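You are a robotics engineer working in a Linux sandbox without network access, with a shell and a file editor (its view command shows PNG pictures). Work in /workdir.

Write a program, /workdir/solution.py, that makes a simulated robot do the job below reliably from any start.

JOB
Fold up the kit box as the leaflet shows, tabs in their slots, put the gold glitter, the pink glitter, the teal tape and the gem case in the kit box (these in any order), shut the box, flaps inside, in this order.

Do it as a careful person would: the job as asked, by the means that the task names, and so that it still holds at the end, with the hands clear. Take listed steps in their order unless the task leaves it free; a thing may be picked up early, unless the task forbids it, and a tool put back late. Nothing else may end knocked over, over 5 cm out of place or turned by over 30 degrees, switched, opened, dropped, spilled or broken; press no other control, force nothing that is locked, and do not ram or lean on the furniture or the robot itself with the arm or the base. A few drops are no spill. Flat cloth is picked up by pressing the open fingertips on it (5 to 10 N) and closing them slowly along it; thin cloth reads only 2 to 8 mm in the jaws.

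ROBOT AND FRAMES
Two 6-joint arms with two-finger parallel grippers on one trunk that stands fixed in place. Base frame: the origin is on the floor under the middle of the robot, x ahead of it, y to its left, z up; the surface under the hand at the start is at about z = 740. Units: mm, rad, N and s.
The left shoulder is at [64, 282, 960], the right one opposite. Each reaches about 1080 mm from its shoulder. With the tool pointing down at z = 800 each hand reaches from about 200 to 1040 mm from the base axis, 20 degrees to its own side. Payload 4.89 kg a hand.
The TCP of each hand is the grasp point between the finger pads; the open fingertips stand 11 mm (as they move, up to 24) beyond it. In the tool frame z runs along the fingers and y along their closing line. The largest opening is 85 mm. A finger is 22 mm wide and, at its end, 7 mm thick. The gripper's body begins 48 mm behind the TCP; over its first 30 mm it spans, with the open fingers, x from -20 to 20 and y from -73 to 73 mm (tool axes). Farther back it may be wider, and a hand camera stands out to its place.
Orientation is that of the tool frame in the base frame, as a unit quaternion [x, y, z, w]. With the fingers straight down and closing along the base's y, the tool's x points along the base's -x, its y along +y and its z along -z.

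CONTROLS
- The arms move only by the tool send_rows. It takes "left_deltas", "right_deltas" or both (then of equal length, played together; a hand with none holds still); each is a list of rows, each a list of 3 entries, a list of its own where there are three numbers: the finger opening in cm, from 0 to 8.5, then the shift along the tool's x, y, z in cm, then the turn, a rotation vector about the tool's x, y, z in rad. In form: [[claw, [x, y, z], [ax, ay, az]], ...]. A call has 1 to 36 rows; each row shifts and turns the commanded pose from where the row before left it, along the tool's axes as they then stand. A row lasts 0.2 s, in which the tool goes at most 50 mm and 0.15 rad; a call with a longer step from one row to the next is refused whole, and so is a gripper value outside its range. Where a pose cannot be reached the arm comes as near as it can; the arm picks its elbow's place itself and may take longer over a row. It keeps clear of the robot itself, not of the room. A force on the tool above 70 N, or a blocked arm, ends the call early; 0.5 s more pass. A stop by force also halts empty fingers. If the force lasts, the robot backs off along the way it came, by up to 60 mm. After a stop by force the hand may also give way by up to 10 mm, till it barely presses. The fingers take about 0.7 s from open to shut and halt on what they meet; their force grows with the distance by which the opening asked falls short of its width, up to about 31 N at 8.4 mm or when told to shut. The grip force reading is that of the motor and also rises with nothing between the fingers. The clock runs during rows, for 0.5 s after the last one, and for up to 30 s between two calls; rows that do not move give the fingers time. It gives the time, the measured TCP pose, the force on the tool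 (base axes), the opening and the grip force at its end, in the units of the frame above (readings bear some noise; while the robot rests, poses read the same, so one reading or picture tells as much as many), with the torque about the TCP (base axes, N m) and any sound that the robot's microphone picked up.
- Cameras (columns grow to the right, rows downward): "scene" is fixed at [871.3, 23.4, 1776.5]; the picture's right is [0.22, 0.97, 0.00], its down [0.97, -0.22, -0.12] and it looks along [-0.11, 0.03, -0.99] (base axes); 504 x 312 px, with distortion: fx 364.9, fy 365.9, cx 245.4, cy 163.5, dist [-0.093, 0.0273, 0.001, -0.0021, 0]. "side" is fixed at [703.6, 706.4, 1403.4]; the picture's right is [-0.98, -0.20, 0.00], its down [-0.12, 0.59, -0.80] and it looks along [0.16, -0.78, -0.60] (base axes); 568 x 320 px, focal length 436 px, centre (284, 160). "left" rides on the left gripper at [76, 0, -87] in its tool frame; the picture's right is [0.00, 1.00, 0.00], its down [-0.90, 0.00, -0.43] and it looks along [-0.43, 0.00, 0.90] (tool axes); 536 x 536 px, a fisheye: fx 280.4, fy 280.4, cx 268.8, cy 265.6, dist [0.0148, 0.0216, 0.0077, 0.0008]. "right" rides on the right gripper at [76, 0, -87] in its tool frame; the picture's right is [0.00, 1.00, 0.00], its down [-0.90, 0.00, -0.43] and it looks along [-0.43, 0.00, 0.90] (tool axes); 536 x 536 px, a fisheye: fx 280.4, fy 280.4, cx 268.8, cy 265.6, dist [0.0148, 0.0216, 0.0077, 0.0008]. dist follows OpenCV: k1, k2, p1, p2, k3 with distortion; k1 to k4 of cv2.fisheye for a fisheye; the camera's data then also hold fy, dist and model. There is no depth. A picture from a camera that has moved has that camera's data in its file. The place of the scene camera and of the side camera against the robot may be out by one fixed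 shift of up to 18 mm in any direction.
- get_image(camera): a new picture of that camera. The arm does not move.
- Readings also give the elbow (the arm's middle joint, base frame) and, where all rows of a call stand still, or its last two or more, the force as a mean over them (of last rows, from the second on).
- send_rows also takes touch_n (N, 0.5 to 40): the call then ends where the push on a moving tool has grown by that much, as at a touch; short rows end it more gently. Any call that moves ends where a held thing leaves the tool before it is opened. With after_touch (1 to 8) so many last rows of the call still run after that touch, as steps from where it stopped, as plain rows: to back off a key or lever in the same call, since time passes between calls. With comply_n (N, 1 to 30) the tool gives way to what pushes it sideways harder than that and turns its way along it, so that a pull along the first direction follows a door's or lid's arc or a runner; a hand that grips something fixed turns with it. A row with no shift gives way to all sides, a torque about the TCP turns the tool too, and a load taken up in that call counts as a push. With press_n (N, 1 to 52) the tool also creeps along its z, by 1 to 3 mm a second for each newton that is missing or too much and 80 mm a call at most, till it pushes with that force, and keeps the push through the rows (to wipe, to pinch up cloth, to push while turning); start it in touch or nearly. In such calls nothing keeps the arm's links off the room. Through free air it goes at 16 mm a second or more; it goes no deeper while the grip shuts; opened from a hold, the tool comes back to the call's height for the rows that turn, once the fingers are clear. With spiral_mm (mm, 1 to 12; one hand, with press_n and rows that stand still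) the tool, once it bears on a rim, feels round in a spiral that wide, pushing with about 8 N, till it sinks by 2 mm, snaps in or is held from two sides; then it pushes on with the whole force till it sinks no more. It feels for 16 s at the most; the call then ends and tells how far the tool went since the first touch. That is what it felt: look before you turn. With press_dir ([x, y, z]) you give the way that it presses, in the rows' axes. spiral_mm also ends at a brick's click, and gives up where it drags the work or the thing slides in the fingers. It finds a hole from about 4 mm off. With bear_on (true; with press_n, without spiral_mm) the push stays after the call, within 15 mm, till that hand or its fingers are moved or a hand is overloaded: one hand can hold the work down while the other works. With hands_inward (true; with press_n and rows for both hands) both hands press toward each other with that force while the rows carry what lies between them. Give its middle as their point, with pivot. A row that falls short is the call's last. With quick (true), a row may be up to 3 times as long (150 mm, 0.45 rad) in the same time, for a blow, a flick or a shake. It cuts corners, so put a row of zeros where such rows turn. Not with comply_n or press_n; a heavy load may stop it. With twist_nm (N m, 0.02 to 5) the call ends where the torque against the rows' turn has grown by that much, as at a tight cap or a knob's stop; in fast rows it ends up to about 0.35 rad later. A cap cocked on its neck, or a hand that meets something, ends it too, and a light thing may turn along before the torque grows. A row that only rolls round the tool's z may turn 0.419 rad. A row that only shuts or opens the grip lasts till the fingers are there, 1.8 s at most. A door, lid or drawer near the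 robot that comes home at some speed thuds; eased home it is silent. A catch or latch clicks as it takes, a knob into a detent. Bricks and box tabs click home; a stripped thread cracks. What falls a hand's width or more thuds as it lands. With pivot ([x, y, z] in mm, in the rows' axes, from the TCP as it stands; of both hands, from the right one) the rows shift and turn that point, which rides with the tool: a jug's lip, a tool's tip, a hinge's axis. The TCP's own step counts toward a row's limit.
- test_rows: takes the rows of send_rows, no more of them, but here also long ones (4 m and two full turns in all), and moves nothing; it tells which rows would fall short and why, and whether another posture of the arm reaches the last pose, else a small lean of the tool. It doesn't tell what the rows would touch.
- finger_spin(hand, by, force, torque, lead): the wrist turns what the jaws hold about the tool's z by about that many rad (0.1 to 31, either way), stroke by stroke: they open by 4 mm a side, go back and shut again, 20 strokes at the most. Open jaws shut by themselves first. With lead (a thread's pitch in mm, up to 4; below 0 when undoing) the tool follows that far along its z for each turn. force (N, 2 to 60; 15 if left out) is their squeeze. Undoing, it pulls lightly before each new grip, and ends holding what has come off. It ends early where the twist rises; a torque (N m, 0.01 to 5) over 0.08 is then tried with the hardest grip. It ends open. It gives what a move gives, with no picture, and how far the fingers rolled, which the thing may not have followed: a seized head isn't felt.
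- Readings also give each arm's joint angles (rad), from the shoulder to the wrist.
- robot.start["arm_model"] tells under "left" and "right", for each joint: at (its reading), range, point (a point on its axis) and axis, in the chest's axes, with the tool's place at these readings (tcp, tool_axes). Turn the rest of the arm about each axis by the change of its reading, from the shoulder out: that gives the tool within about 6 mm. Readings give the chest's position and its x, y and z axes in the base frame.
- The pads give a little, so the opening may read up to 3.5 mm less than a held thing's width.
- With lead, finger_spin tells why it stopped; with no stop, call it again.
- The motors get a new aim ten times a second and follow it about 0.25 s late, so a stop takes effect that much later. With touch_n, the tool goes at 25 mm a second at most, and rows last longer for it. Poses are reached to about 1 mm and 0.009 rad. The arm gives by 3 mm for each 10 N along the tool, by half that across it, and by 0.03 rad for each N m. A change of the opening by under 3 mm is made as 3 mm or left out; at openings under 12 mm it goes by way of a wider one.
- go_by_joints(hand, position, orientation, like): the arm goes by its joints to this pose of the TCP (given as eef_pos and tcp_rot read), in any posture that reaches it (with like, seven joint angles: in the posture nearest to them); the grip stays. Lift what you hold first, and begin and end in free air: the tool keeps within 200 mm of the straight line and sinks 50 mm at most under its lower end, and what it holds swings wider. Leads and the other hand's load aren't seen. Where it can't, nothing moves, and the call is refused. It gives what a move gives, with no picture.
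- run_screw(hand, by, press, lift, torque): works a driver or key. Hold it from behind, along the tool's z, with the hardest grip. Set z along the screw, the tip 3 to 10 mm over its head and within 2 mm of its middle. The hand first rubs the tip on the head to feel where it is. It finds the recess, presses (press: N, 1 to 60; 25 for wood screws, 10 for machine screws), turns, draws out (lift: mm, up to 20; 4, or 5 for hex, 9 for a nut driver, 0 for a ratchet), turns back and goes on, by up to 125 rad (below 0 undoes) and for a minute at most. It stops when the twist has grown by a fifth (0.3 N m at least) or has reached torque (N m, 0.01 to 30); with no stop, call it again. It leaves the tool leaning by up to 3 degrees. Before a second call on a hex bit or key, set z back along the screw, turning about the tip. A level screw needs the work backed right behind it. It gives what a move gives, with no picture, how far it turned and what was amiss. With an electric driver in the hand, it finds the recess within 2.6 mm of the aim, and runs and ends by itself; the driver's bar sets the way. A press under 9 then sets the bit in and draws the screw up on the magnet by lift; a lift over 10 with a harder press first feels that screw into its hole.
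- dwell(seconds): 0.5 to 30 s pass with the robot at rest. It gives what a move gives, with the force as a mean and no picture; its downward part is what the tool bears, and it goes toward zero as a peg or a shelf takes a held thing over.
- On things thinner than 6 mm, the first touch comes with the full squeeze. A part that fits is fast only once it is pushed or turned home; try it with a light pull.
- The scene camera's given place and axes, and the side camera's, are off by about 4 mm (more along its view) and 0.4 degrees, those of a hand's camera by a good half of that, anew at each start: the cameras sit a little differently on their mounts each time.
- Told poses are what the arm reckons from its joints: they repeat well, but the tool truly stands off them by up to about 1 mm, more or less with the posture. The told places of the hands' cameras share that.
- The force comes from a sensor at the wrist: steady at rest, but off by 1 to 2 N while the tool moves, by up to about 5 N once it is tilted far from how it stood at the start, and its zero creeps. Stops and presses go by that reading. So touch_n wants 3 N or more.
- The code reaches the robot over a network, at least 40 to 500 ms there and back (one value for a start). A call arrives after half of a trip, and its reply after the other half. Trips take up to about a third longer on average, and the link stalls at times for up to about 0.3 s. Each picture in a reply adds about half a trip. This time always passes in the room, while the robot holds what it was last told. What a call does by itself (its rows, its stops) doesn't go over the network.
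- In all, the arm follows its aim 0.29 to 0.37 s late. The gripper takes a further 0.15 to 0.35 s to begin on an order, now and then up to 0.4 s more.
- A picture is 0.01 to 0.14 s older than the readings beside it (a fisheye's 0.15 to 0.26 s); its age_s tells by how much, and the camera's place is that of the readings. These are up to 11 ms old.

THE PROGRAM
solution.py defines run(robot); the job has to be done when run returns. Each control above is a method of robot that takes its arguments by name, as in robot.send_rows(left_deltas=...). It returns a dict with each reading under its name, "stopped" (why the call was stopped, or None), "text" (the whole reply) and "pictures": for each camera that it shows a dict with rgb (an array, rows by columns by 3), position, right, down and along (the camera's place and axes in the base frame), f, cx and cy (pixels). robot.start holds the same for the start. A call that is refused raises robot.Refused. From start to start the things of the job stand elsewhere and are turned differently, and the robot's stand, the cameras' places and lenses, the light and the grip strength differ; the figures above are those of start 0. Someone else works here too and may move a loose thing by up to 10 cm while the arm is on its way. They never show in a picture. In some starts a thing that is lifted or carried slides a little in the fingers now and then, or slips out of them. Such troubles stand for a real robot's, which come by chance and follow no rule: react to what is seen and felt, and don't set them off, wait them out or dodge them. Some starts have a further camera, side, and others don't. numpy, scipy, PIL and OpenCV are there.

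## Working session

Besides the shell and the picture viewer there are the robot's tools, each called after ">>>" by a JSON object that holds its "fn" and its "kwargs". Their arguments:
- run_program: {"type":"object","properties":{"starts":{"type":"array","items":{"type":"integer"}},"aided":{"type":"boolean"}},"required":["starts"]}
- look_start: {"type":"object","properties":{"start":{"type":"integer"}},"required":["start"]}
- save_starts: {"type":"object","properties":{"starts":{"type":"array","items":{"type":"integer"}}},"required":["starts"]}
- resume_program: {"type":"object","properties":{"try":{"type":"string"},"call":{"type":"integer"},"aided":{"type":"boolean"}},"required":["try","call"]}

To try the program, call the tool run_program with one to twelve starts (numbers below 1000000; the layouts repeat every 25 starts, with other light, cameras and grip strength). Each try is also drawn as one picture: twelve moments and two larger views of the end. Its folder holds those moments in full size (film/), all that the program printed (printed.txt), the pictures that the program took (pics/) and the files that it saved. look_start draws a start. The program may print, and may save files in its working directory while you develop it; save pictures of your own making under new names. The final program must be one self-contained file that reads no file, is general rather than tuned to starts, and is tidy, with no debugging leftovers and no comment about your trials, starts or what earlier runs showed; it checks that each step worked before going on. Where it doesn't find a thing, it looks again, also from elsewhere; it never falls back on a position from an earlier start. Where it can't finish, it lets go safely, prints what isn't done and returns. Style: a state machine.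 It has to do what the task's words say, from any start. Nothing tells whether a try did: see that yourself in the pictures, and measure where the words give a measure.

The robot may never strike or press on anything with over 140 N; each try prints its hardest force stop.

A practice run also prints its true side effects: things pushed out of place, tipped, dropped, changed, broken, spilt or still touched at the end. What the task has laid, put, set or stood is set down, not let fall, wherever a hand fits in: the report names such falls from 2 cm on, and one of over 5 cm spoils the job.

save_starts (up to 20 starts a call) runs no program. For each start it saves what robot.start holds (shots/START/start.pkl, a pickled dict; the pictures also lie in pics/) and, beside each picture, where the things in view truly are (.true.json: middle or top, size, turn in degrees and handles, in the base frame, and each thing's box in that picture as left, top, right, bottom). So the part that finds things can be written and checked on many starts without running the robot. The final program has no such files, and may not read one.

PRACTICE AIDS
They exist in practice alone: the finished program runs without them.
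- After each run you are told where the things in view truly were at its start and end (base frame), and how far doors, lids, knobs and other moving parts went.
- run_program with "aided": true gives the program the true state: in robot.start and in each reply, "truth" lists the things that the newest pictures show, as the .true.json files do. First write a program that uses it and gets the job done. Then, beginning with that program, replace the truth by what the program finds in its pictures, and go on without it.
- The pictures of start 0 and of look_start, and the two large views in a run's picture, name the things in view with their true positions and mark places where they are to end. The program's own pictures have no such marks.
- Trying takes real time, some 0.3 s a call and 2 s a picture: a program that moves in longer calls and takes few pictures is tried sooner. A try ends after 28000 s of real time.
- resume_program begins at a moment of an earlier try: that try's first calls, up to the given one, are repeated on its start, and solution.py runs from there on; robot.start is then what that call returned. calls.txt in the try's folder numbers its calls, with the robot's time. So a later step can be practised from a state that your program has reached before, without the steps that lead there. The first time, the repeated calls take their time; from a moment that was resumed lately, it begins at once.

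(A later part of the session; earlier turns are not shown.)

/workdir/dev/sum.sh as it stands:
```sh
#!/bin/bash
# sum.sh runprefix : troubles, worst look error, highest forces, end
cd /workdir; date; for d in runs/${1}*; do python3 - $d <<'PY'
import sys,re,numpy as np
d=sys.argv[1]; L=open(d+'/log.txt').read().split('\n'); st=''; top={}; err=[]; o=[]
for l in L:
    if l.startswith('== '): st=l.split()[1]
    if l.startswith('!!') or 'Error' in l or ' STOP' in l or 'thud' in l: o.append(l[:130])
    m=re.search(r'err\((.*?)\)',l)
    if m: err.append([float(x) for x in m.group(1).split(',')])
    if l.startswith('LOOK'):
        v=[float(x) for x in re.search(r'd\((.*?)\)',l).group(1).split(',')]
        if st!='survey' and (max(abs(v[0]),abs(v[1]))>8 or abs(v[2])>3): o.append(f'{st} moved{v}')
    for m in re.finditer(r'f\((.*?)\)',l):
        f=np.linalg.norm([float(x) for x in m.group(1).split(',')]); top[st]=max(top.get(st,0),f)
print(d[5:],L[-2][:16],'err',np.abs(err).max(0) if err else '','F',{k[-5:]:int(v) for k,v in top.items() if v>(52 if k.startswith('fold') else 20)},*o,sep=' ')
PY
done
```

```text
truly, at the start (base frame, mm): kit box middle [773.0, -130.0, 741.0], turned 162.0 degrees; gold glitter middle [960.0, 112.0, 758.0], turned -78.0 degrees; kit box inside top [773.0, -131.0, 743.0], turned 162.0 degrees; pink glitter middle [992.0, -34.0, 758.0], turned -78.0 degrees; teal tape middle [976.0, 39.0, 757.0], turned -78.0 degrees; gem case middle [1009.0, -113.0, 757.0], turned -78.0 degrees; kit box right lid wing middle [621.0, -270.0, 741.0], turned to 0.0 degrees (shut 90.0, open 0.0); kit box lid flap middle [692.0, -377.0, 741.0], turned to 0.0 degrees (shut 90.0, open 0.0); kit box lid middle [718.0, -299.0, 741.0], turned to -0.0 degrees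 (shut 90.0, open 0.0); kit box right back ear middle [639.0, -181.0, 741.0], turned to 0.0 degrees (shut 90.0, open 0.0); kit box back wall middle [745.0, -217.0, 741.0], turned to -0.0 degrees (shut 90.0, open 0.0); kit box right front ear middle [696.0, -7.0, 741.0], turned to -0.0 degrees (shut 90.0, open 0.0); kit box right side middle [667.0, -95.0, 741.0], turned to -0.0 degrees (shut 90.0, open 0.0); kit box left lid wing middle [812.0, -333.0, 741.0], turned to 0.0 degrees (shut 90.0, open 0.0); kit box inner wall middle [820.0, 11.0, 741.0], turned to -0.0 degrees (shut 90.0, open 0.0); kit box left back ear middle [851.0, -251.0, 741.0], turned to 0.0 degrees (shut 90.0, open 0.0)
truly, at the end (base frame, mm): kit box middle [747.0, 108.0, 741.0], turned 180.0 degrees; gold glitter middle [749.0, 133.0, 753.0], turned 0.0 degrees; kit box inside top [747.0, 106.0, 743.0], turned 180.0 degrees; pink glitter middle [749.0, 82.0, 753.0], turned 0.0 degrees; teal tape middle [801.0, 104.0, 752.0], turned -91.0 degrees; gem case middle [696.0, 105.0, 752.0], turned 92.0 degrees; kit box wall top middle [747.0, 172.0, 791.0], turned to 92.5 degrees (shut 90.0, open 0.0); kit box lid middle [747.0, 101.0, 791.0], turned to 92.9 degrees (shut 90.0, open 0.0); kit box lid flap middle [747.0, 163.0, 770.0], turned to 86.7 degrees (shut 90.0, open 0.0); kit box front wall middle [747.0, 175.0, 767.0], turned to 89.4 degrees (shut 90.0, open 0.0); kit box inner wall middle [747.0, 168.0, 767.0], turned to 86.7 degrees (shut 90.0, open 0.0); kit box right front ear middle [689.0, 172.0, 767.0], turned to 89.6 degrees (shut 90.0, open 0.0); kit box back wall middle [747.0, 40.0, 767.0], turned to 87.5 degrees (shut 90.0, open 0.0); kit box left front ear middle [804.0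, 171.0, 767.0], turned to 89.6 degrees (shut 90.0, open 0.0); kit box right back ear middle [688.0, 45.0, 767.0], turned to 89.4 degrees (shut 90.0, open 0.0); kit box left back ear middle [805.0, 45.0, 767.0], turned to 89.4 degrees (shut 90.0, open 0.0)
truly, parts that move: kit box right lid wing turns from 90 (shut) to 0 (open) degrees: 0 at the start, 0 to 158.5 on the way, 90.3 at the end; kit box lid flap turns from 90 (shut) to 0 (open) degrees: 0 at the start, 0 to 114.9 on the way, 86.7 at the end; kit box lid turns from 90 (shut) to 0 (open) degrees: -0 at the start, -0.7 to 92.9 on the way, 92.9 at the end; kit box right back ear turns from 90 (shut) to 0 (open) degrees: 0 at the start, -25.8 to 150.7 on the way, 89.4 at the end; kit box back wall turns from 90 (shut) to 0 (open) degrees: -0 at the start, -1.2 to 90.5 on the way, 87.5 at the end; kit box right front ear turns from 90 (shut) to 0 (open) degrees: -0 at the start, -25.8 to 148.1 on the way, 89.6 at the end; kit box right side turns from 90 (shut) to 0 (open) degrees: -0 at the start, -0 to 145.4 on the way, 89.8 at the end; kit box left lid wing turns from 90 (shut) to 0 (open) degrees: 0 at the start, 0 to 157.2 on the way, 93.6 at the end
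The box is folded, packed and shut.

start 62: the program ran to its end; ended at 891 s after 351 calls; force stops 0; side effects: none; picture: runs/051_start62/film.png
truly, at the start (base frame, mm): kit box middle [775.0, -196.0, 741.0], turned -154.0 degrees; gold glitter middle [975.0, -99.0, 758.0], turned 95.0 degrees; kit box inside top [775.0, -198.0, 743.0], turned -154.0 degrees; pink glitter middle [963.0, 50.0, 758.0], turned 95.0 degrees; teal tape middle [969.0, -25.0, 757.0], turned 95.0 degrees; gem case middle [956.0, 130.0, 757.0], turned 95.0 degrees; kit box right side middle [674.0, -245.0, 741.0], turned to -0.0 degrees (shut 90.0, open 0.0); kit box right front ear middle [634.0, -162.0, 741.0], turned to -0.0 degrees (shut 90.0, open 0.0); kit box right back ear middle [714.0, -327.0, 741.0], turned to 0.0 degrees (shut 90.0, open 0.0); kit box front wall middle [734.0, -114.0, 741.0], turned to -0.0 degrees (shut 90.0, open 0.0); kit box wall top middle [722.0, -88.0, 741.0], turned to -0.0 degrees (shut 90.0, open 0.0); kit box right lid wing middle [763.0, -403.0, 741.0], turned to 0.0 degrees (shut 90.0, open 0.0); kit box inner wall middle [710.0, -63.0, 741.0], turned to -0.0 degrees (shut 90.0, open 0.0); kit box back wall middle [815.0, -279.0, 741.0], turned to -0.0 degrees (shut 90.0, open 0.0); kit box lid middle [852.0, -357.0, 741.0], turned to -0.0 degrees (shut 90.0, open 0.0); kit box left side middle [875.0, -148.0, 741.0], turned to -0.0 degrees (shut 90.0, open 0.0)
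truly, at the end (base frame, mm): kit box middle [746.0, 107.0, 741.0], turned 180.0 degrees; gold glitter middle [750.0, 131.0, 753.0], turned -179.0 degrees; kit box inside top [746.0, 106.0, 743.0], turned 180.0 degrees; pink glitter middle [749.0, 80.0, 753.0], turned -178.0 degrees; teal tape middle [799.0, 105.0, 752.0], turned -89.0 degrees; gem case middle [701.0, 106.0, 752.0], turned 90.0 degrees; kit box wall top middle [747.0, 171.0, 791.0], turned to 92.5 degrees (shut 90.0, open 0.0); kit box lid middle [746.0, 100.0, 791.0], turned to 92.6 degrees (shut 90.0, open 0.0); kit box lid flap middle [747.0, 163.0, 771.0], turned to 87.0 degrees (shut 90.0, open 0.0); kit box front wall middle [747.0, 174.0, 767.0], turned to 89.4 degrees (shut 90.0, open 0.0); kit box inner wall middle [747.0, 167.0, 767.0], turned to 86.7 degrees (shut 90.0, open 0.0); kit box right front ear middle [689.0, 171.0, 767.0], turned to 89.6 degrees (shut 90.0, open 0.0); kit box back wall middle [746.0, 40.0, 767.0], turned to 87.5 degrees (shut 90.0, open 0.0); kit box left front ear middle [804.0, 171.0, 767.0], turned to 89.6 degrees (shut 90.0, open 0.0); kit box right back ear middle [688.0, 44.0, 767.0], turned to 89.4 degrees (shut 90.0, open 0.0); kit box left back ear middle [805.0, 44.0, 767.0], turned to 89.4 degrees (shut 90.0, open 0.0)
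truly, parts that move: kit box right side turns from 90 (shut) to 0 (open) degrees: -0 at the start, -0 to 145.3 on the way, 89.7 at the end; kit box right front ear turns from 90 (shut) to 0 (open) degrees: -0 at the start, -25.6 to 148 on the way, 89.6 at the end; kit box right back ear turns from 90 (shut) to 0 (open) degrees: 0 at the start, -25.6 to 151.3 on the way, 89.4 at the end; kit box front wall turns from 90 (shut) to 0 (open) degrees: -0 at the start, -0.2 to 90.6 on the way, 89.4 at the end; kit box wall top turns from 90 (shut) to 0 (open) degrees: -0 at the start, -0 to 95.1 on the way, 92.5 at the end; kit box right lid wing turns from 90 (shut) to 0 (open) degrees: 0 at the start, 0 to 158.2 on the way, 90 at the end; kit box inner wall turns from 90 (shut) to 0 (open) degrees: -0 at the start, -0 to 126.1 on the way, 86.7 at the end; kit box back wall turns from 90 (shut) to 0 (open) degrees: -0 at the start, -1.3 to 90.5 on the way, 87.5 at the end
The box is folded, packed and shut.

start 65: the program ran to its end; ended at 906 s after 351 calls; force stops 0; side effects: none; picture: runs/051_start65/film.png
truly, at the start (base frame, mm): kit box middle [759.0, -45.0, 741.0], turned -147.0 degrees; gold glitter middle [991.0, 196.0, 758.0], turned -88.0 degrees; kit box inside top [760.0, -46.0, 743.0], turned -147.0 degrees; pink glitter middle [995.0, 47.0, 758.0], turned -88.0 degrees; teal tape middle [993.0, 121.0, 757.0], turned -88.0 degrees; gem case middle [997.0, -33.0, 757.0], turned -88.0 degrees; kit box right lid wing middle [774.0, -251.0, 741.0], turned to 0.0 degrees (shut 90.0, open 0.0); kit box right back ear middle [716.0, -182.0, 741.0], turned to 0.0 degrees (shut 90.0, open 0.0); kit box right side middle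 [665.0, -106.0, 741.0], turned to -0.0 degrees (shut 90.0, open 0.0); kit box lid middle [857.0, -193.0, 741.0], turned to -0.0 degrees (shut 90.0, open 0.0); kit box back wall middle [809.0, -121.0, 741.0], turned to -0.0 degrees (shut 90.0, open 0.0); kit box lid flap middle [902.0, -262.0, 741.0], turned to 0.0 degrees (shut 90.0, open 0.0); kit box right front ear middle [615.0, -29.0, 741.0], turned to -0.0 degrees (shut 90.0, open 0.0); kit box inner wall middle [677.0, 79.0, 741.0], turned to -0.0 degrees (shut 90.0, open 0.0); kit box wall top middle [692.0, 56.0, 741.0], turned to -0.0 degrees (shut 90.0, open 0.0); kit box left lid wing middle [942.0, -140.0, 741.0], turned to 0.0 degrees (shut 90.0, open 0.0)
truly, at the end (base frame, mm): kit box middle [747.0, 109.0, 741.0], turned -180.0 degrees; gold glitter middle [750.0, 135.0, 753.0], turned 0.0 degrees; kit box inside top [747.0, 107.0, 743.0], turned -180.0 degrees; pink glitter middle [749.0, 82.0, 753.0], turned 0.0 degrees; teal tape middle [800.0, 107.0, 752.0], turned -62.0 degrees; gem case middle [700.0, 107.0, 752.0], turned 90.0 degrees; kit box wall top middle [747.0, 173.0, 791.0], turned to 92.5 degrees (shut 90.0, open 0.0); kit box lid middle [747.0, 102.0, 792.0], turned to 92.1 degrees (shut 90.0, open 0.0); kit box lid flap middle [747.0, 164.0, 772.0], turned to 87.5 degrees (shut 90.0, open 0.0); kit box front wall middle [747.0, 176.0, 767.0], turned to 89.4 degrees (shut 90.0, open 0.0); kit box inner wall middle [747.0, 169.0, 767.0], turned to 86.7 degrees (shut 90.0, open 0.0); kit box right front ear middle [690.0, 172.0, 767.0], turned to 89.6 degrees (shut 90.0, open 0.0); kit box back wall middle [747.0, 41.0, 767.0], turned to 87.4 degrees (shut 90.0, open 0.0); kit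 box left front ear middle [804.0, 173.0, 767.0], turned to 89.6 degrees (shut 90.0, open 0.0); kit box right back ear middle [689.0, 45.0, 767.0], turned to 89.4 degrees (shut 90.0, open 0.0); kit box left back ear middle [806.0, 46.0, 767.0], turned to 89.4 degrees (shut 90.0, open 0.0)
truly, parts that move: kit box right lid wing turns from 90 (shut) to 0 (open) degrees: 0 at the start, 0 to 157.8 on the way, 89.8 at the end; kit box right back ear turns from 90 (shut) to 0 (open) degrees: 0 at the start, -22.2 to 150.2 on the way, 89.4 at the end; kit box right side turns from 90 (shut) to 0 (open) degrees: -0 at the start, -0 to 144.1 on the way, 89.7 at the end; kit box lid turns from 90 (shut) to 0 (open) degrees: -0 at the start, -1.1 to 92.1 on the way, 92.1 at the end; kit box back wall turns from 90 (shut) to 0 (open) degrees: -0 at the start, -1.3 to 90.5 on the way, 87.4 at the end; kit box lid flap turns from 90 (shut) to 0 (open) degrees: 0 at the start, 0 to 113.9 on the way, 87.5 at the end; kit box right front ear turns from 90 (shut) to 0 (open) degrees: -0 at the start, -22.2 to 147.1 on the way, 89.6 at the end; kit box inner wall turns from 90 (shut) to 0 (open) degrees: -0 at the start, -0 to 124.1 on the way, 86.7 at the end
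pack: something is in the way of the fingers
The box is folded, packed and shut.

start 46: the program ran to its end; ended at 894 s after 346 calls; force stops 0; side effects: none; picture: runs/051_start46/film.png
truly, at the start (base frame, mm): kit box middle [781.0, -253.0, 741.0], turned 26.0 degrees; gold glitter middle [994.0, 128.0, 758.0], turned -81.0 degrees; kit box inside top [780.0, -251.0, 743.0], turned 26.0 degrees; pink glitter middle [1017.0, -21.0, 758.0], turned -81.0 degrees; teal tape middle [1005.0, 54.0, 757.0], turned -81.0 degrees; gem case middle [1029.0, -100.0, 757.0], turned -81.0 degrees; kit box left side middle [680.0, -301.0, 741.0], turned to -0.0 degrees (shut 90.0, open 0.0); kit box left front ear middle [721.0, -384.0, 741.0], turned to -0.0 degrees (shut 90.0, open 0.0); kit box front wall middle [821.0, -335.0, 741.0], turned to -0.0 degrees (shut 90.0, open 0.0); kit box wall top middle [833.0, -361.0, 741.0], turned to -0.0 degrees (shut 90.0, open 0.0); kit box left back ear middle [641.0, -219.0, 741.0], turned to 0.0 degrees (shut 90.0, open 0.0); kit box inner wall middle [845.0, -386.0, 741.0], turned to 0.0 degrees (shut 90.0, open 0.0); kit box back wall middle [741.0, -170.0, 741.0], turned to -0.0 degrees (shut 90.0, open 0.0); kit box left lid wing middle [612.0, -133.0, 741.0], turned to 0.0 degrees (shut 90.0, open 0.0); kit box right side middle [882.0, -204.0, 741.0], turned to -0.0 degrees (shut 90.0, open 0.0); kit box right front ear middle [922.0, -287.0, 741.0], turned to -0.0 degrees (shut 90.0, open 0.0)
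truly, at the end (base frame, mm): kit box middle [746.0, -108.0, 741.0], turned 0.0 degrees; gold glitter middle [749.0, -135.0, 753.0], turned 179.0 degrees; kit box inside top [746.0, -106.0, 743.0], turned 0.0 degrees; pink glitter middle [748.0, -78.0, 753.0], turned 180.0 degrees; teal tape middle [796.0, -109.0, 752.0], turned 89.0 degrees; gem case middle [695.0, -107.0, 752.0], turned -90.0 degrees; kit box wall top middle [746.0, -172.0, 791.0], turned to 92.5 degrees (shut 90.0, open 0.0); kit box lid middle [746.0, -101.0, 790.0], turned to 93.8 degrees (shut 90.0, open 0.0); kit box front wall middle [746.0, -175.0, 767.0], turned to 89.4 degrees (shut 90.0, open 0.0); kit box lid flap middle [746.0, -163.0, 768.0], turned to 85.9 degrees (shut 90.0, open 0.0); kit box inner wall middle [746.0, -168.0, 767.0], turned to 86.7 degrees (shut 90.0, open 0.0); kit box left front ear middle [689.0, -171.0, 767.0], turned to 89.6 degrees (shut 90.0, open 0.0); kit box back wall middle [747.0, -40.0, 767.0], turned to 87.6 degrees (shut 90.0, open 0.0); kit box right front ear middle [803.0, -172.0, 767.0], turned to 89.6 degrees (shut 90.0, open 0.0); kit box left back ear middle [688.0, -44.0, 767.0], turned to 89.4 degrees (shut 90.0, open 0.0); kit box right back ear middle [805.0, -45.0, 767.0], turned to 89.4 degrees (shut 90.0, open 0.0)
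truly, parts that move: kit box left side turns from 90 (shut) to 0 (open) degrees: -0 at the start, -0 to 146.5 on the way, 89.8 at the end; kit box left front ear turns from 90 (shut) to 0 (open) degrees: -0 at the start, -27.9 to 149.3 on the way, 89.6 at the end; kit box front wall turns from 90 (shut) to 0 (open) degrees: -0 at the start, -0.2 to 90.6 on the way, 89.4 at the end; kit box wall top turns from 90 (shut) to 0 (open) degrees: -0 at the start, -0 to 95.1 on the way, 92.5 at the end; kit box left back ear turns from 90 (shut) to 0 (open) degrees: 0 at the start, -27.9 to 152.7 on the way, 89.4 at the end; kit box inner wall turns from 90 (shut) to 0 (open) degrees: 0 at the start, 0 to 124.9 on the way, 86.7 at the end; kit box back wall turns from 90 (shut) to 0 (open) degrees: -0 at the start, -1.3 to 90.5 on the way, 87.6 at the end; kit box left lid wing turns from 90 (shut) to 0 (open) degrees: 0 at the start, 0 to 159 on the way, 90.3 at the end
The box is folded, packed and shut.

start 47: the program ran to its end; ended at 948 s after 356 calls; force stops 0; side effects: none; picture: runs/051_start47/film.png
truly, at the start (base frame, mm): kit box middle [768.0, -88.0, 741.0], turned 17.0 degrees; gold glitter middle [988.0, 127.0, 758.0], turned -91.0 degrees; kit box inside top [768.0, -86.0, 743.0], turned 17.0 degrees; pink glitter middle [984.0, -22.0, 758.0], turned -91.0 degrees; teal tape middle [986.0, 53.0, 757.0], turned -91.0 degrees; gem case middle [982.0, -102.0, 757.0], turned -91.0 degrees; kit box lid flap middle [693.0, 162.0, 741.0], turned to 0.0 degrees (shut 90.0, open 0.0); kit box left front ear middle [688.0, -208.0, 741.0], turned to -0.0 degrees (shut 90.0, open 0.0); kit box lid middle [717.0, 83.0, 741.0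], turned to -0.0 degrees (shut 90.0, open 0.0); kit box left lid wing middle [620.0, 57.0, 741.0], turned to 0.0 degrees (shut 90.0, open 0.0); kit box inner wall middle [811.0, -229.0, 741.0], turned to -0.0 degrees (shut 90.0, open 0.0); kit box right lid wing middle [813.0, 115.0, 741.0], turned to 0.0 degrees (shut 90.0, open 0.0); kit box wall top middle [803.0, -203.0, 741.0], turned to -0.0 degrees (shut 90.0, open 0.0); kit box front wall middle [795.0, -176.0, 741.0], turned to -0.0 degrees (shut 90.0, open 0.0); kit box left side middle [661.0, -120.0, 741.0], turned to -0.0 degrees (shut 90.0, open 0.0); kit box back wall middle [742.0, 0.0, 741.0], turned to -0.0 degrees (shut 90.0, open 0.0)
truly, at the end (base frame, mm): kit box middle [746.0, -109.0, 741.0], turned 0.0 degrees; gold glitter middle [748.0, -134.0, 753.0], turned -179.0 degrees; kit box inside top [746.0, -108.0, 743.0], turned 0.0 degrees; pink glitter middle [748.0, -82.0, 753.0], turned 180.0 degrees; teal tape middle [796.0, -107.0, 752.0], turned 90.0 degrees; gem case middle [700.0, -106.0, 752.0], turned -90.0 degrees; kit box wall top middle [746.0, -173.0, 791.0], turned to 92.6 degrees (shut 90.0, open 0.0); kit box lid middle [746.0, -102.0, 791.0], turned to 92.7 degrees (shut 90.0, open 0.0); kit box lid flap middle [746.0, -164.0, 771.0], turned to 87.0 degrees (shut 90.0, open 0.0); kit box front wall middle [746.0, -176.0, 767.0], turned to 89.4 degrees (shut 90.0, open 0.0); kit box inner wall middle [746.0, -169.0, 767.0], turned to 86.6 degrees (shut 90.0, open 0.0); kit box left front ear middle [689.0, -172.0, 767.0], turned to 89.6 degrees (shut 90.0, open 0.0); kit box back wall middle [746.0, -42.0, 767.0], turned to 87.5 degrees (shut 90.0, open 0.0); kit box right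 front ear middle [803.0, -173.0, 767.0], turned to 89.6 degrees (shut 90.0, open 0.0); kit box left back ear middle [688.0, -46.0, 767.0], turned to 89.5 degrees (shut 90.0, open 0.0); kit box right back ear middle [805.0, -46.0, 767.0], turned to 89.4 degrees (shut 90.0, open 0.0)
truly, parts that move: kit box lid flap turns from 90 (shut) to 0 (open) degrees: 0 at the start, 0 to 113.7 on the way, 87 at the end; kit box left front ear turns from 90 (shut) to 0 (open) degrees: -0 at the start, -24.4 to 149.5 on the way, 89.6 at the end; kit box lid turns from 90 (shut) to 0 (open) degrees: -0 at the start, -1 to 92.7 on the way, 92.7 at the end; kit box left lid wing turns from 90 (shut) to 0 (open) degrees: 0 at the start, 0 to 159 on the way, 89.9 at the end; kit box inner wall turns from 90 (shut) to 0 (open) degrees: -0 at the start, -0 to 124.3 on the way, 86.6 at the end; kit box right lid wing turns from 90 (shut) to 0 (open) degrees: 0 at the start, 0 to 159.5 on the way, 95 at the end; kit box wall top turns from 90 (shut) to 0 (open) degrees: -0 at the start, -0 to 95.2 on the way, 92.6 at the end; kit box front wall turns from 90 (shut) to 0 (open) degrees: -0 at the start, -0.2 to 90.6 on the way, 89.4 at the end
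pack: stopped in row 6 (right hand): the held thing left the tool; the commanded pose is now the measured one
The box is folded, packed and shut.

start 48: the program ran to its end; ended at 497 s after 243 calls; force stops 0; side effects: kb box on the floor; picture: runs/051_start48/film.png
truly, at the start (base frame, mm): kit box middle [774.0, -11.0, 741.0], turned 8.0 degrees; gold glitter middle [968.0, 78.0, 758.0], turned 86.0 degrees; kit box inside top [774.0, -9.0, 743.0], turned 8.0 degrees; pink glitter middle [978.0, 228.0, 758.0], turned 86.0 degrees; teal tape middle [973.0, 153.0, 757.0], turned 86.0 degrees; gem case middle [984.0, 308.0, 757.0], turned 86.0 degrees; kit box left front ear middle [677.0, -118.0, 741.0], turned to -0.0 degrees (shut 90.0, open 0.0); kit box left side middle [664.0, -26.0, 741.0], turned to -0.0 degrees (shut 90.0, open 0.0); kit box lid flap middle [738.0, 247.0, 741.0], turned to 0.0 degrees (shut 90.0, open 0.0); kit box left lid wing middle [649.0, 155.0, 741.0], turned to 0.0 degrees (shut 90.0, open 0.0); kit box lid middle [749.0, 166.0, 741.0], turned to -0.0 degrees (shut 90.0, open 0.0); kit box left back ear middle [651.0, 64.0, 741.0], turned to 0.0 degrees (shut 90.0, open 0.0); kit box wall top middle [791.0, -130.0, 741.0], turned to -0.0 degrees (shut 90.0, open 0.0); kit box front wall middle [787.0, -102.0, 741.0], turned to -0.0 degrees (shut 90.0, open 0.0); kit box inner wall middle [795.0, -158.0, 741.0], turned to -0.0 degrees (shut 90.0, open 0.0); kit box right lid wing middle [849.0, 183.0, 741.0], turned to 0.0 degrees (shut 90.0, open 0.0)
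truly, at the end (base frame, mm): kit box middle [530.0, -107.0, 2.0], turned -178.0 degrees; gold glitter middle [968.0, 78.0, 758.0], turned 86.0 degrees; kit box inside top [530.0, -105.0, 0.0], turned -178.0 degrees; pink glitter middle [978.0, 228.0, 758.0], turned 86.0 degrees; teal tape middle [973.0, 153.0, 757.0], turned 86.0 degrees; gem case middle [984.0, 308.0, 757.0], turned 86.0 degrees
truly, parts that move: kit box left front ear turns from 90 (shut) to 0 (open) degrees: -0 at the start, -0 to -0 on the way, -0 at the end; kit box left side turns from 90 (shut) to 0 (open) degrees: -0 at the start, -0 to -0 on the way, -0 at the end; kit box lid flap turns from 90 (shut) to 0 (open) degrees: 0 at the start, 0 to 0 on the way, -0 at the end; kit box left lid wing turns from 90 (shut) to 0 (open) degrees: 0 at the start, 0 to 0 on the way, 0 at the end; kit box lid turns from 90 (shut) to 0 (open) degrees: -0 at the start, -0 to -0 on the way, -0 at the end; kit box left back ear turns from 90 (shut) to 0 (open) degrees: 0 at the start, 0 to 0 on the way, 0 at the end; kit box wall top turns from 90 (shut) to 0 (open) degrees: -0 at the start, -0 to -0 on the way, -0 at the end; kit box front wall turns from 90 (shut) to 0 (open) degrees: -0 at the start, -0 to -0 on the way, 0 at the end
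lay_blank: the box is not in sight
recover: the box is not in sight
recover: the box is not in sight
recover: the box is not in sight
recover: the box is not in sight
recover: the box is not in sight
recover: the box is not in sight
recover: the box is not in sight
recover: the box is not in sight
recover: the box is not in sight
recover: the box is not in sight
recover: the box is not in sight
recover: the box is not in sight
recover: the box is not in sight
recover: the box is not in sight
Not done: folding the box, putting the gold glitter in, putting the pink glitter in, putting the teal tape in, putting the gem case in, shutting the box.

start 49: the program ran to its end; ended at 946 s after 365 calls; force stops 0; side effects: none; picture: runs/051_start49/film.png
truly, at the start (base frame, mm): kit box middle [736.0, 21.0, 741.0], turned -19.0 degrees; gold glitter middle [962.0, 129.0, 758.0], turned 82.0 degrees; kit box inside top [737.0, 22.0, 743.0], turned -19.0 degrees; pink glitter middle [982.0, 278.0, 758.0], turned 82.0 degrees; teal tape middle [972.0, 203.0, 757.0], turned 82.0 degrees; gem case middle [992.0, 357.0, 757.0], turned 82.0 degrees; kit box inner wall middle [688.0, -119.0, 741.0], turned to -0.0 degrees (shut 90.0, open 0.0); kit box wall top middle [697.0, -93.0, 741.0], turned to -0.0 degrees (shut 90.0, open 0.0); kit box front wall middle [706.0, -66.0, 741.0], turned to -0.0 degrees (shut 90.0, open 0.0); kit box left front ear middle [601.0, -30.0, 741.0], turned to -0.0 degrees (shut 90.0, open 0.0); kit box right front ear middle [811.0, -103.0, 741.0], turned to -0.0 degrees (shut 90.0, open 0.0); kit box left side middle [631.0, 57.0, 741.0], turned to -0.0 degrees (shut 90.0, open 0.0); kit box right side middle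 [842.0, -16.0, 741.0], turned to -0.0 degrees (shut 90.0, open 0.0); kit box left lid wing middle [700.0, 225.0, 741.0], turned to 0.0 degrees (shut 90.0, open 0.0); kit box lid flap middle [821.0, 267.0, 741.0], turned to 0.0 degrees (shut 90.0, open 0.0); kit box back wall middle [766.0, 107.0, 741.0], turned to -0.0 degrees (shut 90.0, open 0.0)
truly, at the end (base frame, mm): kit box middle [747.0, -110.0, 741.0], turned 0.0 degrees; gold glitter middle [748.0, -139.0, 753.0], turned 2.0 degrees; kit box inside top [747.0, -108.0, 743.0], turned 0.0 degrees; pink glitter middle [747.0, -85.0, 753.0], turned 2.0 degrees; teal tape middle [797.0, -109.0, 752.0], turned -70.0 degrees; gem case middle [698.0, -112.0, 752.0], turned -90.0 degrees; kit box wall top middle [747.0, -173.0, 791.0], turned to 92.4 degrees (shut 90.0, open 0.0); kit box lid middle [747.0, -102.0, 790.0], turned to 93.4 degrees (shut 90.0, open 0.0); kit box lid flap middle [747.0, -165.0, 769.0], turned to 86.3 degrees (shut 90.0, open 0.0); kit box front wall middle [747.0, -176.0, 767.0], turned to 89.4 degrees (shut 90.0, open 0.0); kit box inner wall middle [747.0, -169.0, 767.0], turned to 86.8 degrees (shut 90.0, open 0.0); kit box left front ear middle [689.0, -173.0, 767.0], turned to 89.6 degrees (shut 90.0, open 0.0); kit box back wall middle [747.0, -42.0, 767.0], turned to 87.5 degrees (shut 90.0, open 0.0); kit box right front ear middle [804.0, -173.0, 767.0], turned to 89.6 degrees (shut 90.0, open 0.0); kit box left back ear middle [688.0, -46.0, 767.0], turned to 89.4 degrees (shut 90.0, open 0.0); kit box right back ear middle [805.0, -46.0, 767.0], turned to 89.4 degrees (shut 90.0, open 0.0)
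truly, parts that move: kit box inner wall turns from 90 (shut) to 0 (open) degrees: -0 at the start, -0 to 125.5 on the way, 86.8 at the end; kit box wall top turns from 90 (shut) to 0 (open) degrees: -0 at the start, -0 to 95.1 on the way, 92.4 at the end; kit box front wall turns from 90 (shut) to 0 (open) degrees: -0 at the start, -0.2 to 90.6 on the way, 89.4 at the end; kit box left front ear turns from 90 (shut) to 0 (open) degrees: -0 at the start, -26.7 to 148.3 on the way, 89.6 at the end; kit box right front ear turns from 90 (shut) to 0 (open) degrees: -0 at the start, -24.4 to 144.3 on the way, 89.6 at the end; kit box left side turns from 90 (shut) to 0 (open) degrees: -0 at the start, -0 to 145.7 on the way, 89.8 at the end; kit box right side turns from 90 (shut) to 0 (open) degrees: -0 at the start, -0 to 144.9 on the way, 89.8 at the end; kit box left lid wing turns from 90 (shut) to 0 (open) degrees: 0 at the start, 0 to 158.8 on the way, 89.9 at the end
pack: stopped in row 6 (left hand): the held thing left the tool; the commanded pose is now the measured one
The box is folded, packed and shut.

start 53: the program ran to its end; ended at 877 s after 344 calls; force stops 0; side effects: none; picture: runs/051_start53/film.png
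truly, at the start (base frame, mm): kit box middle [774.0, -114.0, 741.0], turned -17.0 degrees; gold glitter middle [1002.0, 64.0, 758.0], turned -97.0 degrees; kit box inside top [774.0, -112.0, 743.0], turned -17.0 degrees; pink glitter middle [984.0, -85.0, 758.0], turned -97.0 degrees; teal tape middle [993.0, -11.0, 757.0], turned -97.0 degrees; gem case middle [975.0, -164.0, 757.0], turned -97.0 degrees; kit box left front ear middle [641.0, -171.0, 741.0], turned to -0.0 degrees (shut 90.0, open 0.0); kit box left lid wing middle [729.0, 88.0, 741.0], turned to 0.0 degrees (shut 90.0, open 0.0); kit box left side middle [667.0, -82.0, 741.0], turned to -0.0 degrees (shut 90.0, open 0.0); kit box inner wall middle [732.0, -256.0, 741.0], turned to -0.0 degrees (shut 90.0, open 0.0); kit box left back ear middle [693.0, 5.0, 741.0], turned to 0.0 degrees (shut 90.0, open 0.0); kit box wall top middle [740.0, -229.0, 741.0], turned to -0.0 degrees (shut 90.0, open 0.0); kit box front wall middle [748.0, -202.0, 741.0], turned to -0.0 degrees (shut 90.0, open 0.0); kit box lid flap middle [848.0, 136.0, 741.0], turned to 0.0 degrees (shut 90.0, open 0.0); kit box lid middle [825.0, 57.0, 741.0], turned to -0.0 degrees (shut 90.0, open 0.0); kit box back wall middle [800.0, -26.0, 741.0], turned to -0.0 degrees (shut 90.0, open 0.0)
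truly, at the end (base frame, mm): kit box middle [747.0, -108.0, 741.0], turned 0.0 degrees; gold glitter middle [748.0, -135.0, 753.0], turned 179.0 degrees; kit box inside top [747.0, -106.0, 743.0], turned 0.0 degrees; pink glitter middle [749.0, -79.0, 753.0], turned 179.0 degrees; teal tape middle [793.0, -107.0, 752.0], turned 88.0 degrees; gem case middle [700.0, -106.0, 752.0], turned -90.0 degrees; kit box wall top middle [746.0, -172.0, 791.0], turned to 92.5 degrees (shut 90.0, open 0.0); kit box lid middle [747.0, -101.0, 791.0], turned to 92.7 degrees (shut 90.0, open 0.0); kit box lid flap middle [747.0, -163.0, 770.0], turned to 86.9 degrees (shut 90.0, open 0.0); kit box front wall middle [746.0, -175.0, 767.0], turned to 89.4 degrees (shut 90.0, open 0.0); kit box inner wall middle [746.0, -168.0, 767.0], turned to 86.7 degrees (shut 90.0, open 0.0); kit box left front ear middle [689.0, -171.0, 767.0], turned to 89.6 degrees (shut 90.0, open 0.0); kit box back wall middle [747.0, -40.0, 767.0], turned to 87.5 degrees (shut 90.0, open 0.0); kit box right front ear middle [804.0, -172.0, 767.0], turned to 89.6 degrees (shut 90.0, open 0.0); kit box left back ear middle [688.0, -45.0, 767.0], turned to 89.4 degrees (shut 90.0, open 0.0); kit box right back ear middle [805.0, -45.0, 767.0], turned to 89.4 degrees (shut 90.0, open 0.0)
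truly, parts that move: kit box left front ear turns from 90 (shut) to 0 (open) degrees: -0 at the start, -26 to 146.8 on the way, 89.6 at the end; kit box left lid wing turns from 90 (shut) to 0 (open) degrees: 0 at the start, 0 to 158.5 on the way, 90.7 at the end; kit box left side turns from 90 (shut) to 0 (open) degrees: -0 at the start, -0 to 145.5 on the way, 89.8 at the end; kit box inner wall turns from 90 (shut) to 0 (open) degrees: -0 at the start, -0 to 126.2 on the way, 86.7 at the end; kit box left back ear turns from 90 (shut) to 0 (open) degrees: 0 at the start, -26 to 149.9 on the way, 89.4 at the end; kit box wall top turns from 90 (shut) to 0 (open) degrees: -0 at the start, -0.4 to 95.1 on the way, 92.5 at the end; kit box front wall turns from 90 (shut) to 0 (open) degrees: -0 at the start, -0.2 to 90.6 on the way, 89.4 at the end; kit box lid flap turns from 90 (shut) to 0 (open) degrees: 0 at the start, 0 to 113.4 on the way, 86.9 at the end
The box is folded, packed and shut.

start 63: the program ran to its end; ended at 783 s after 343 calls; force stops 0; side effects: none; picture: runs/051_start63/film.png
truly, at the start (base frame, mm): kit box middle [729.0, -75.0, 741.0], turned 178.0 degrees; gold glitter middle [954.0, 116.0, 758.0], turned -88.0 degrees; kit box inside top [729.0, -76.0, 743.0], turned 178.0 degrees; pink glitter middle [959.0, -34.0, 758.0], turned -88.0 degrees; teal tape middle [956.0, 41.0, 757.0], turned -88.0 degrees; gem case middle [962.0, -114.0, 757.0], turned -88.0 degrees; kit box lid flap middle [720.0, -335.0, 741.0], turned to 0.0 degrees (shut 90.0, open 0.0); kit box right lid wing middle [622.0, -252.0, 741.0], turned to 0.0 degrees (shut 90.0, open 0.0); kit box lid middle [723.0, -253.0, 741.0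], turned to -0.0 degrees (shut 90.0, open 0.0); kit box left lid wing middle [823.0, -259.0, 741.0], turned to 0.0 degrees (shut 90.0, open 0.0); kit box back wall middle [726.0, -166.0, 741.0], turned to -0.0 degrees (shut 90.0, open 0.0); kit box right back ear middle [614.0, -162.0, 741.0], turned to 0.0 degrees (shut 90.0, open 0.0); kit box right front ear middle [620.0, 21.0, 741.0], turned to -0.0 degrees (shut 90.0, open 0.0); kit box left back ear middle [837.0, -169.0, 741.0], turned to 0.0 degrees (shut 90.0, open 0.0); kit box inner wall middle [734.0, 73.0, 741.0], turned to -0.0 degrees (shut 90.0, open 0.0); kit box wall top middle [733.0, 45.0, 741.0], turned to -0.0 degrees (shut 90.0, open 0.0)
truly, at the end (base frame, mm): kit box middle [746.0, 109.0, 741.0], turned 180.0 degrees; gold glitter middle [748.0, 135.0, 753.0], turned 0.0 degrees; kit box inside top [746.0, 108.0, 743.0], turned 180.0 degrees; pink glitter middle [749.0, 83.0, 753.0], turned 0.0 degrees; teal tape middle [798.0, 107.0, 752.0], turned -90.0 degrees; gem case middle [698.0, 108.0, 752.0], turned 89.0 degrees; kit box wall top middle [746.0, 173.0, 791.0], turned to 92.4 degrees (shut 90.0, open 0.0); kit box lid middle [746.0, 102.0, 790.0], turned to 94.1 degrees (shut 90.0, open 0.0); kit box front wall middle [746.0, 176.0, 767.0], turned to 89.4 degrees (shut 90.0, open 0.0); kit box lid flap middle [746.0, 164.0, 767.0], turned to 85.6 degrees (shut 90.0, open 0.0); kit box inner wall middle [746.0, 169.0, 767.0], turned to 86.7 degrees (shut 90.0, open 0.0); kit box right front ear middle [689.0, 173.0, 767.0], turned to 89.6 degrees (shut 90.0, open 0.0); kit box back wall middle [746.0, 42.0, 767.0], turned to 87.6 degrees (shut 90.0, open 0.0); kit box left front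 ear middle [804.0, 172.0, 767.0], turned to 89.6 degrees (shut 90.0, open 0.0); kit box right back ear middle [687.0, 46.0, 767.0], turned to 89.4 degrees (shut 90.0, open 0.0); kit box left back ear middle [804.0, 46.0, 767.0], turned to 89.4 degrees (shut 90.0, open 0.0)
truly, parts that move: kit box lid flap turns from 90 (shut) to 0 (open) degrees: 0 at the start, 0 to 114.9 on the way, 85.6 at the end; kit box right lid wing turns from 90 (shut) to 0 (open) degrees: 0 at the start, 0 to 158.3 on the way, 90.1 at the end; kit box lid turns from 90 (shut) to 0 (open) degrees: -0 at the start, -0.9 to 94.1 on the way, 94.1 at the end; kit box left lid wing turns from 90 (shut) to 0 (open) degrees: 0 at the start, 0 to 156.9 on the way, 93.4 at the end; kit box back wall turns from 90 (shut) to 0 (open) degrees: -0 at the start, -1.7 to 90.5 on the way, 87.6 at the end; kit box right back ear turns from 90 (shut) to 0 (open) degrees: 0 at the start, -24.1 to 152.3 on the way, 89.4 at the end; kit box right front ear turns from 90 (shut) to 0 (open) degrees: -0 at the start, -24.1 to 148.2 on the way, 89.6 at the end; kit box left back ear turns from 90 (shut) to 0 (open) degrees: 0 at the start, -26.4 to 152.8 on the way, 89.4 at the end
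The box is folded, packed and shut.
```

```bash
cd /workdir; dev/sum.sh 051
```

```text
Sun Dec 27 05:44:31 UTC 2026
051_start46 == end 892.9 err [2.8 1.  0.4] F {'_wall': 43, 't_lid': 46}
051_start47 == end 946.5 err [1.7 1.6 0.4] F {'_wall': 44, 't_lid': 46} !! TROUBLE pack stopped in row 6 (right hand): the held thing left the tool; the commanded pose is now the measured one
051_start48 == end 496.9 err [0.8 0.8 0.1] F {} 18 lay_blank:1221 L(-160,227,70.1) F(-228,-251,70.7) |-256,-61,174 t180 heard: thud !! TROUBLE look the box is not in sight !! TROUBLE lay_blank the box is not in sight !! TROUBLE look the box is not in sight !! TROUBLE look the box is not in sight !! TROUBLE look the box is not in sight !! TROUBLE look the box is not in sight !! TROUBLE look the box is not in sight !! TROUBLE look the box is not in sight !! TROUBLE look the box is not in sight !! TROUBLE look the box is not in sight !! TROUBLE look the box is not in sight !! TROUBLE look the box is not in sight !! TROUBLE look the box is not in sight !! TROUBLE look the box is not in sight !! TROUBLE look the box is not in sight !! TROUBLE look the box is not in sight
051_start49 == end 944.9 err [2.1 1.6 0.3] F {'_wall': 43, 't_lid': 46} !! TROUBLE pack stopped in row 6 (left hand): the held thing left the tool; the commanded pose is now the measured one
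051_start50 == end 869.4 err [1.4 1.4 0.6] F {'_wall': 42, 't_lid': 46} !! TROUBLE fold_front_wall the doubled front wall is not between the fingers fold_front_wall moved[2.0, -22.0, -0.0]
051_start53 == end 875.9 err [2.4 0.8 0.7] F {'_wall': 43, 't_lid': 46}
051_start54 == end 788.1 err [2.8 1.3 0.3] F {'_wall': 43, 't_lid': 47}
051_start57 == end 823.3 err [2.6 1.8 0.7] F {'_wall': 45, 't_lid': 47}
051_start58 == end 821.4 err [3.2 1.5 0.5] F {'_wall': 43, 't_lid': 47}
051_start62 == end 890.2 err [1.8 2.4 0.3] F {'_wall': 43, 't_lid': 48}
051_start63 == end 782.8 err [2.3 1.3 0.5] F {'_wall': 43, 't_lid': 45}
051_start65 == end 904.7 err [1.5 1.8 0.4] F {'_wall': 43, 't_lid': 47} !! TROUBLE pack something is in the way of the fingers
```

```bash
cd /workdir; ls runs | tail -20; head -60 runs/051_start48/log.txt; wc -l src/*.py
```

```text
043_start45
044_start45
045_start45
046_start45
047_start45
048_start45
049_start45
050_start45
051_start46
051_start47
051_start48
051_start49
051_start50
051_start53
051_start54
051_start57
051_start58
051_start62
051_start63
051_start65
== survey after call 0 t=0
1 survey/park:726 l(554,340,215.4) r(555,-340,215.0)
3 look/hover:734 L(7,155,165.3) F(-27,-62,164.5) |-7,-3,-1
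LOOK d(-5,-4,-1) m0.56 err(0.8,0.8,0.1)
THING gold m0.89 [-1.4, 2.9] (0, 8.0)
THING pink m0.00 None None
THING pink m0.00 None None
THING pink m0.91 [2.6, 1.8] (0, 8.0)
THING teal m0.78 [-210.0, 91.7] (0, 8.0)
THING gem  m0.78 [-1.5, 0.1] (100, 8.0)
== lay_blank after call 11 t=7
12 lay_blank:1208 L(-0,299,70.2) F(-0,-188,69.8) |-1,-1,-0
13 lay_blank/lower:203 L(0,298,6.1) F(-0,-187,5.5) |-1,-1,-0
14 lay_blank:1212 F(-0,-187,-0.7) |-1,-1,-0 TOUCH
15 lay_blank:1212 L(0,299,-0.7) |-1,-1,-0 TOUCH
16 lay_blank:1215 L(-0,288,-0.6)f(-0,4,3) F(1,-177,-0.6)f(-0,-3,2) |-1,0,-0
17 lay_blank:1217 L(-161,218,-1.5)f(1,4,2) F(-227,-241,-1.6)f(-0,-3,1) |-202,-66,-8 t1
18 lay_blank:1221 L(-160,227,70.1) F(-228,-251,70.7) |-256,-61,174 t180 heard: thud
19 look/hover:734 L(-11,155,164.8) F(-10,-65,165.3) |-55,-2,-178 t180
22 look/park:726 L(-118,444,214.2) F(-117,-235,215.4) |-55,-2,-178 t180
24 look/hover:734 L(-11,155,214.6) F(-10,-65,215.0) |-55,-2,-178 t180
27 look/park:726 L(-217,445,215.2) F(-217,-234,214.6) |-55,-2,-178 t180
29 look/hover:734 L(-10,155,189.9) F(-10,-64,189.3) |-55,-2,-178 t180
32 look/park:726 L(-166,445,215.1) F(-169,-234,214.0) |-55,-2,-178 t180
!! TROUBLE look the box is not in sight
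!! TROUBLE lay_blank the box is not in sight
34 look/hover:734 L(-10,155,163.9) F(-10,-66,165.4) |-55,-2,-178 t180
37 look/park:726 L(-116,444,215.6) F(-117,-236,215.1) |-55,-2,-178 t180
39 look/hover:734 L(-10,155,215.5) F(-10,-65,214.9) |-55,-2,-178 t180
42 look/park:726 L(-217,444,215.6) F(-217,-235,215.0) |-55,-2,-178 t180
44 look/hover:734 L(-9,155,190.1) F(-10,-65,189.7) |-55,-2,-178 t180
47 look/park:726 L(-166,445,215.7) F(-166,-236,214.7) |-55,-2,-178 t180
!! TROUBLE look the box is not in sight
49 look/hover:734 L(-10,155,163.6) F(-9,-65,165.1) |-55,-2,-178 t180
52 look/park:726 L(-117,445,216.1) F(-117,-235,214.8) |-55,-2,-178 t180
54 look/hover:734 L(-10,155,215.6) F(-9,-66,214.8) |-55,-2,-178 t180
57 look/park:726 L(-217,444,215.9) F(-217,-234,214.6) |-55,-2,-178 t180
59 look/hover:734 L(-10,155,189.6) F(-9,-65,189.6) |-55,-2,-178 t180
62 look/park:726 L(-166,444,216.0) F(-167,-235,215.1) |-55,-2,-178 t180
!! TROUBLE look the box is not in sight
64 look/hover:734 L(-10,155,164.5) F(-9,-65,165.5) |-55,-2,-178 t180
67 look/park:726 L(-117,445,215.3) F(-116,-236,214.8) |-55,-2,-178 t180
69 look/hover:734 L(-10,155,214.1) F(-10,-65,214.8) |-55,-2,-178 t180
72 look/park:726 L(-217,445,214.6) F(-216,-235,214.6) |-55,-2,-178 t180
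74 look/hover:734 L(-10,155,188.7) F(-10,-65,189.9) |-55,-2,-178 t180
77 look/park:726 L(-167,445,215.1) F(-166,-236,214.5) |-55,-2,-178 t180
!! TROUBLE look the box is not in sight
79 look/hover:734 L(-10,155,163.5) F(-10,-64,165.4) |-55,-2,-178 t180
82 look/park:726 L(-117,445,215.1) F(-117,-235,214.8) |-55,-2,-178 t180
84 look/hover:734 L(-9,155,215.2) F(-10,-64,214.6) |-55,-2,-178 t180
87 look/park:726 L(-217,445,215.1) F(-217,-235,214.5) |-55,-2,-178 t180
89 look/hover:734 L(-10,155,189.8) F(-9,-65,189.0) |-55,-2,-178 t180
92 look/park:726 L(-166,445,216.1) F(-167,-234,216.5) |-55,-2,-178 t180
!! TROUBLE look the box is not in sight
94 look/hover:734 L(-10,156,164.3) F(-11,-65,165.1) |-55,-2,-178 t180
97 look/park:726 L(-117,445,214.3) F(-117,-236,214.2) |-55,-2,-178 t180
99 look/hover:734 L(-10,155,214.2) F(-11,-65,214.9) |-55,-2,-178 t180
102 look/park:726 L(-216,445,215.2) F(-217,-236,214.4) |-55,-2,-178 t180
104 look/hover:734 L(-9,155,189.7) F(-11,-64,189.2) |-55,-2,-178 t180
107 look/park:726 L(-166,445,214.7) F(-167,-235,215.6) |-55,-2,-178 t180
   90 src/a_base.py
  161 src/b_arms.py
  135 src/c_model.py
  299 src/d_eyes.py
    9 src/d_truth.py
  765 src/e_job.py
   18 src/mk.py
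  104 src/z_debug.py
    1 src/z_eyes.py
 1582 total
```

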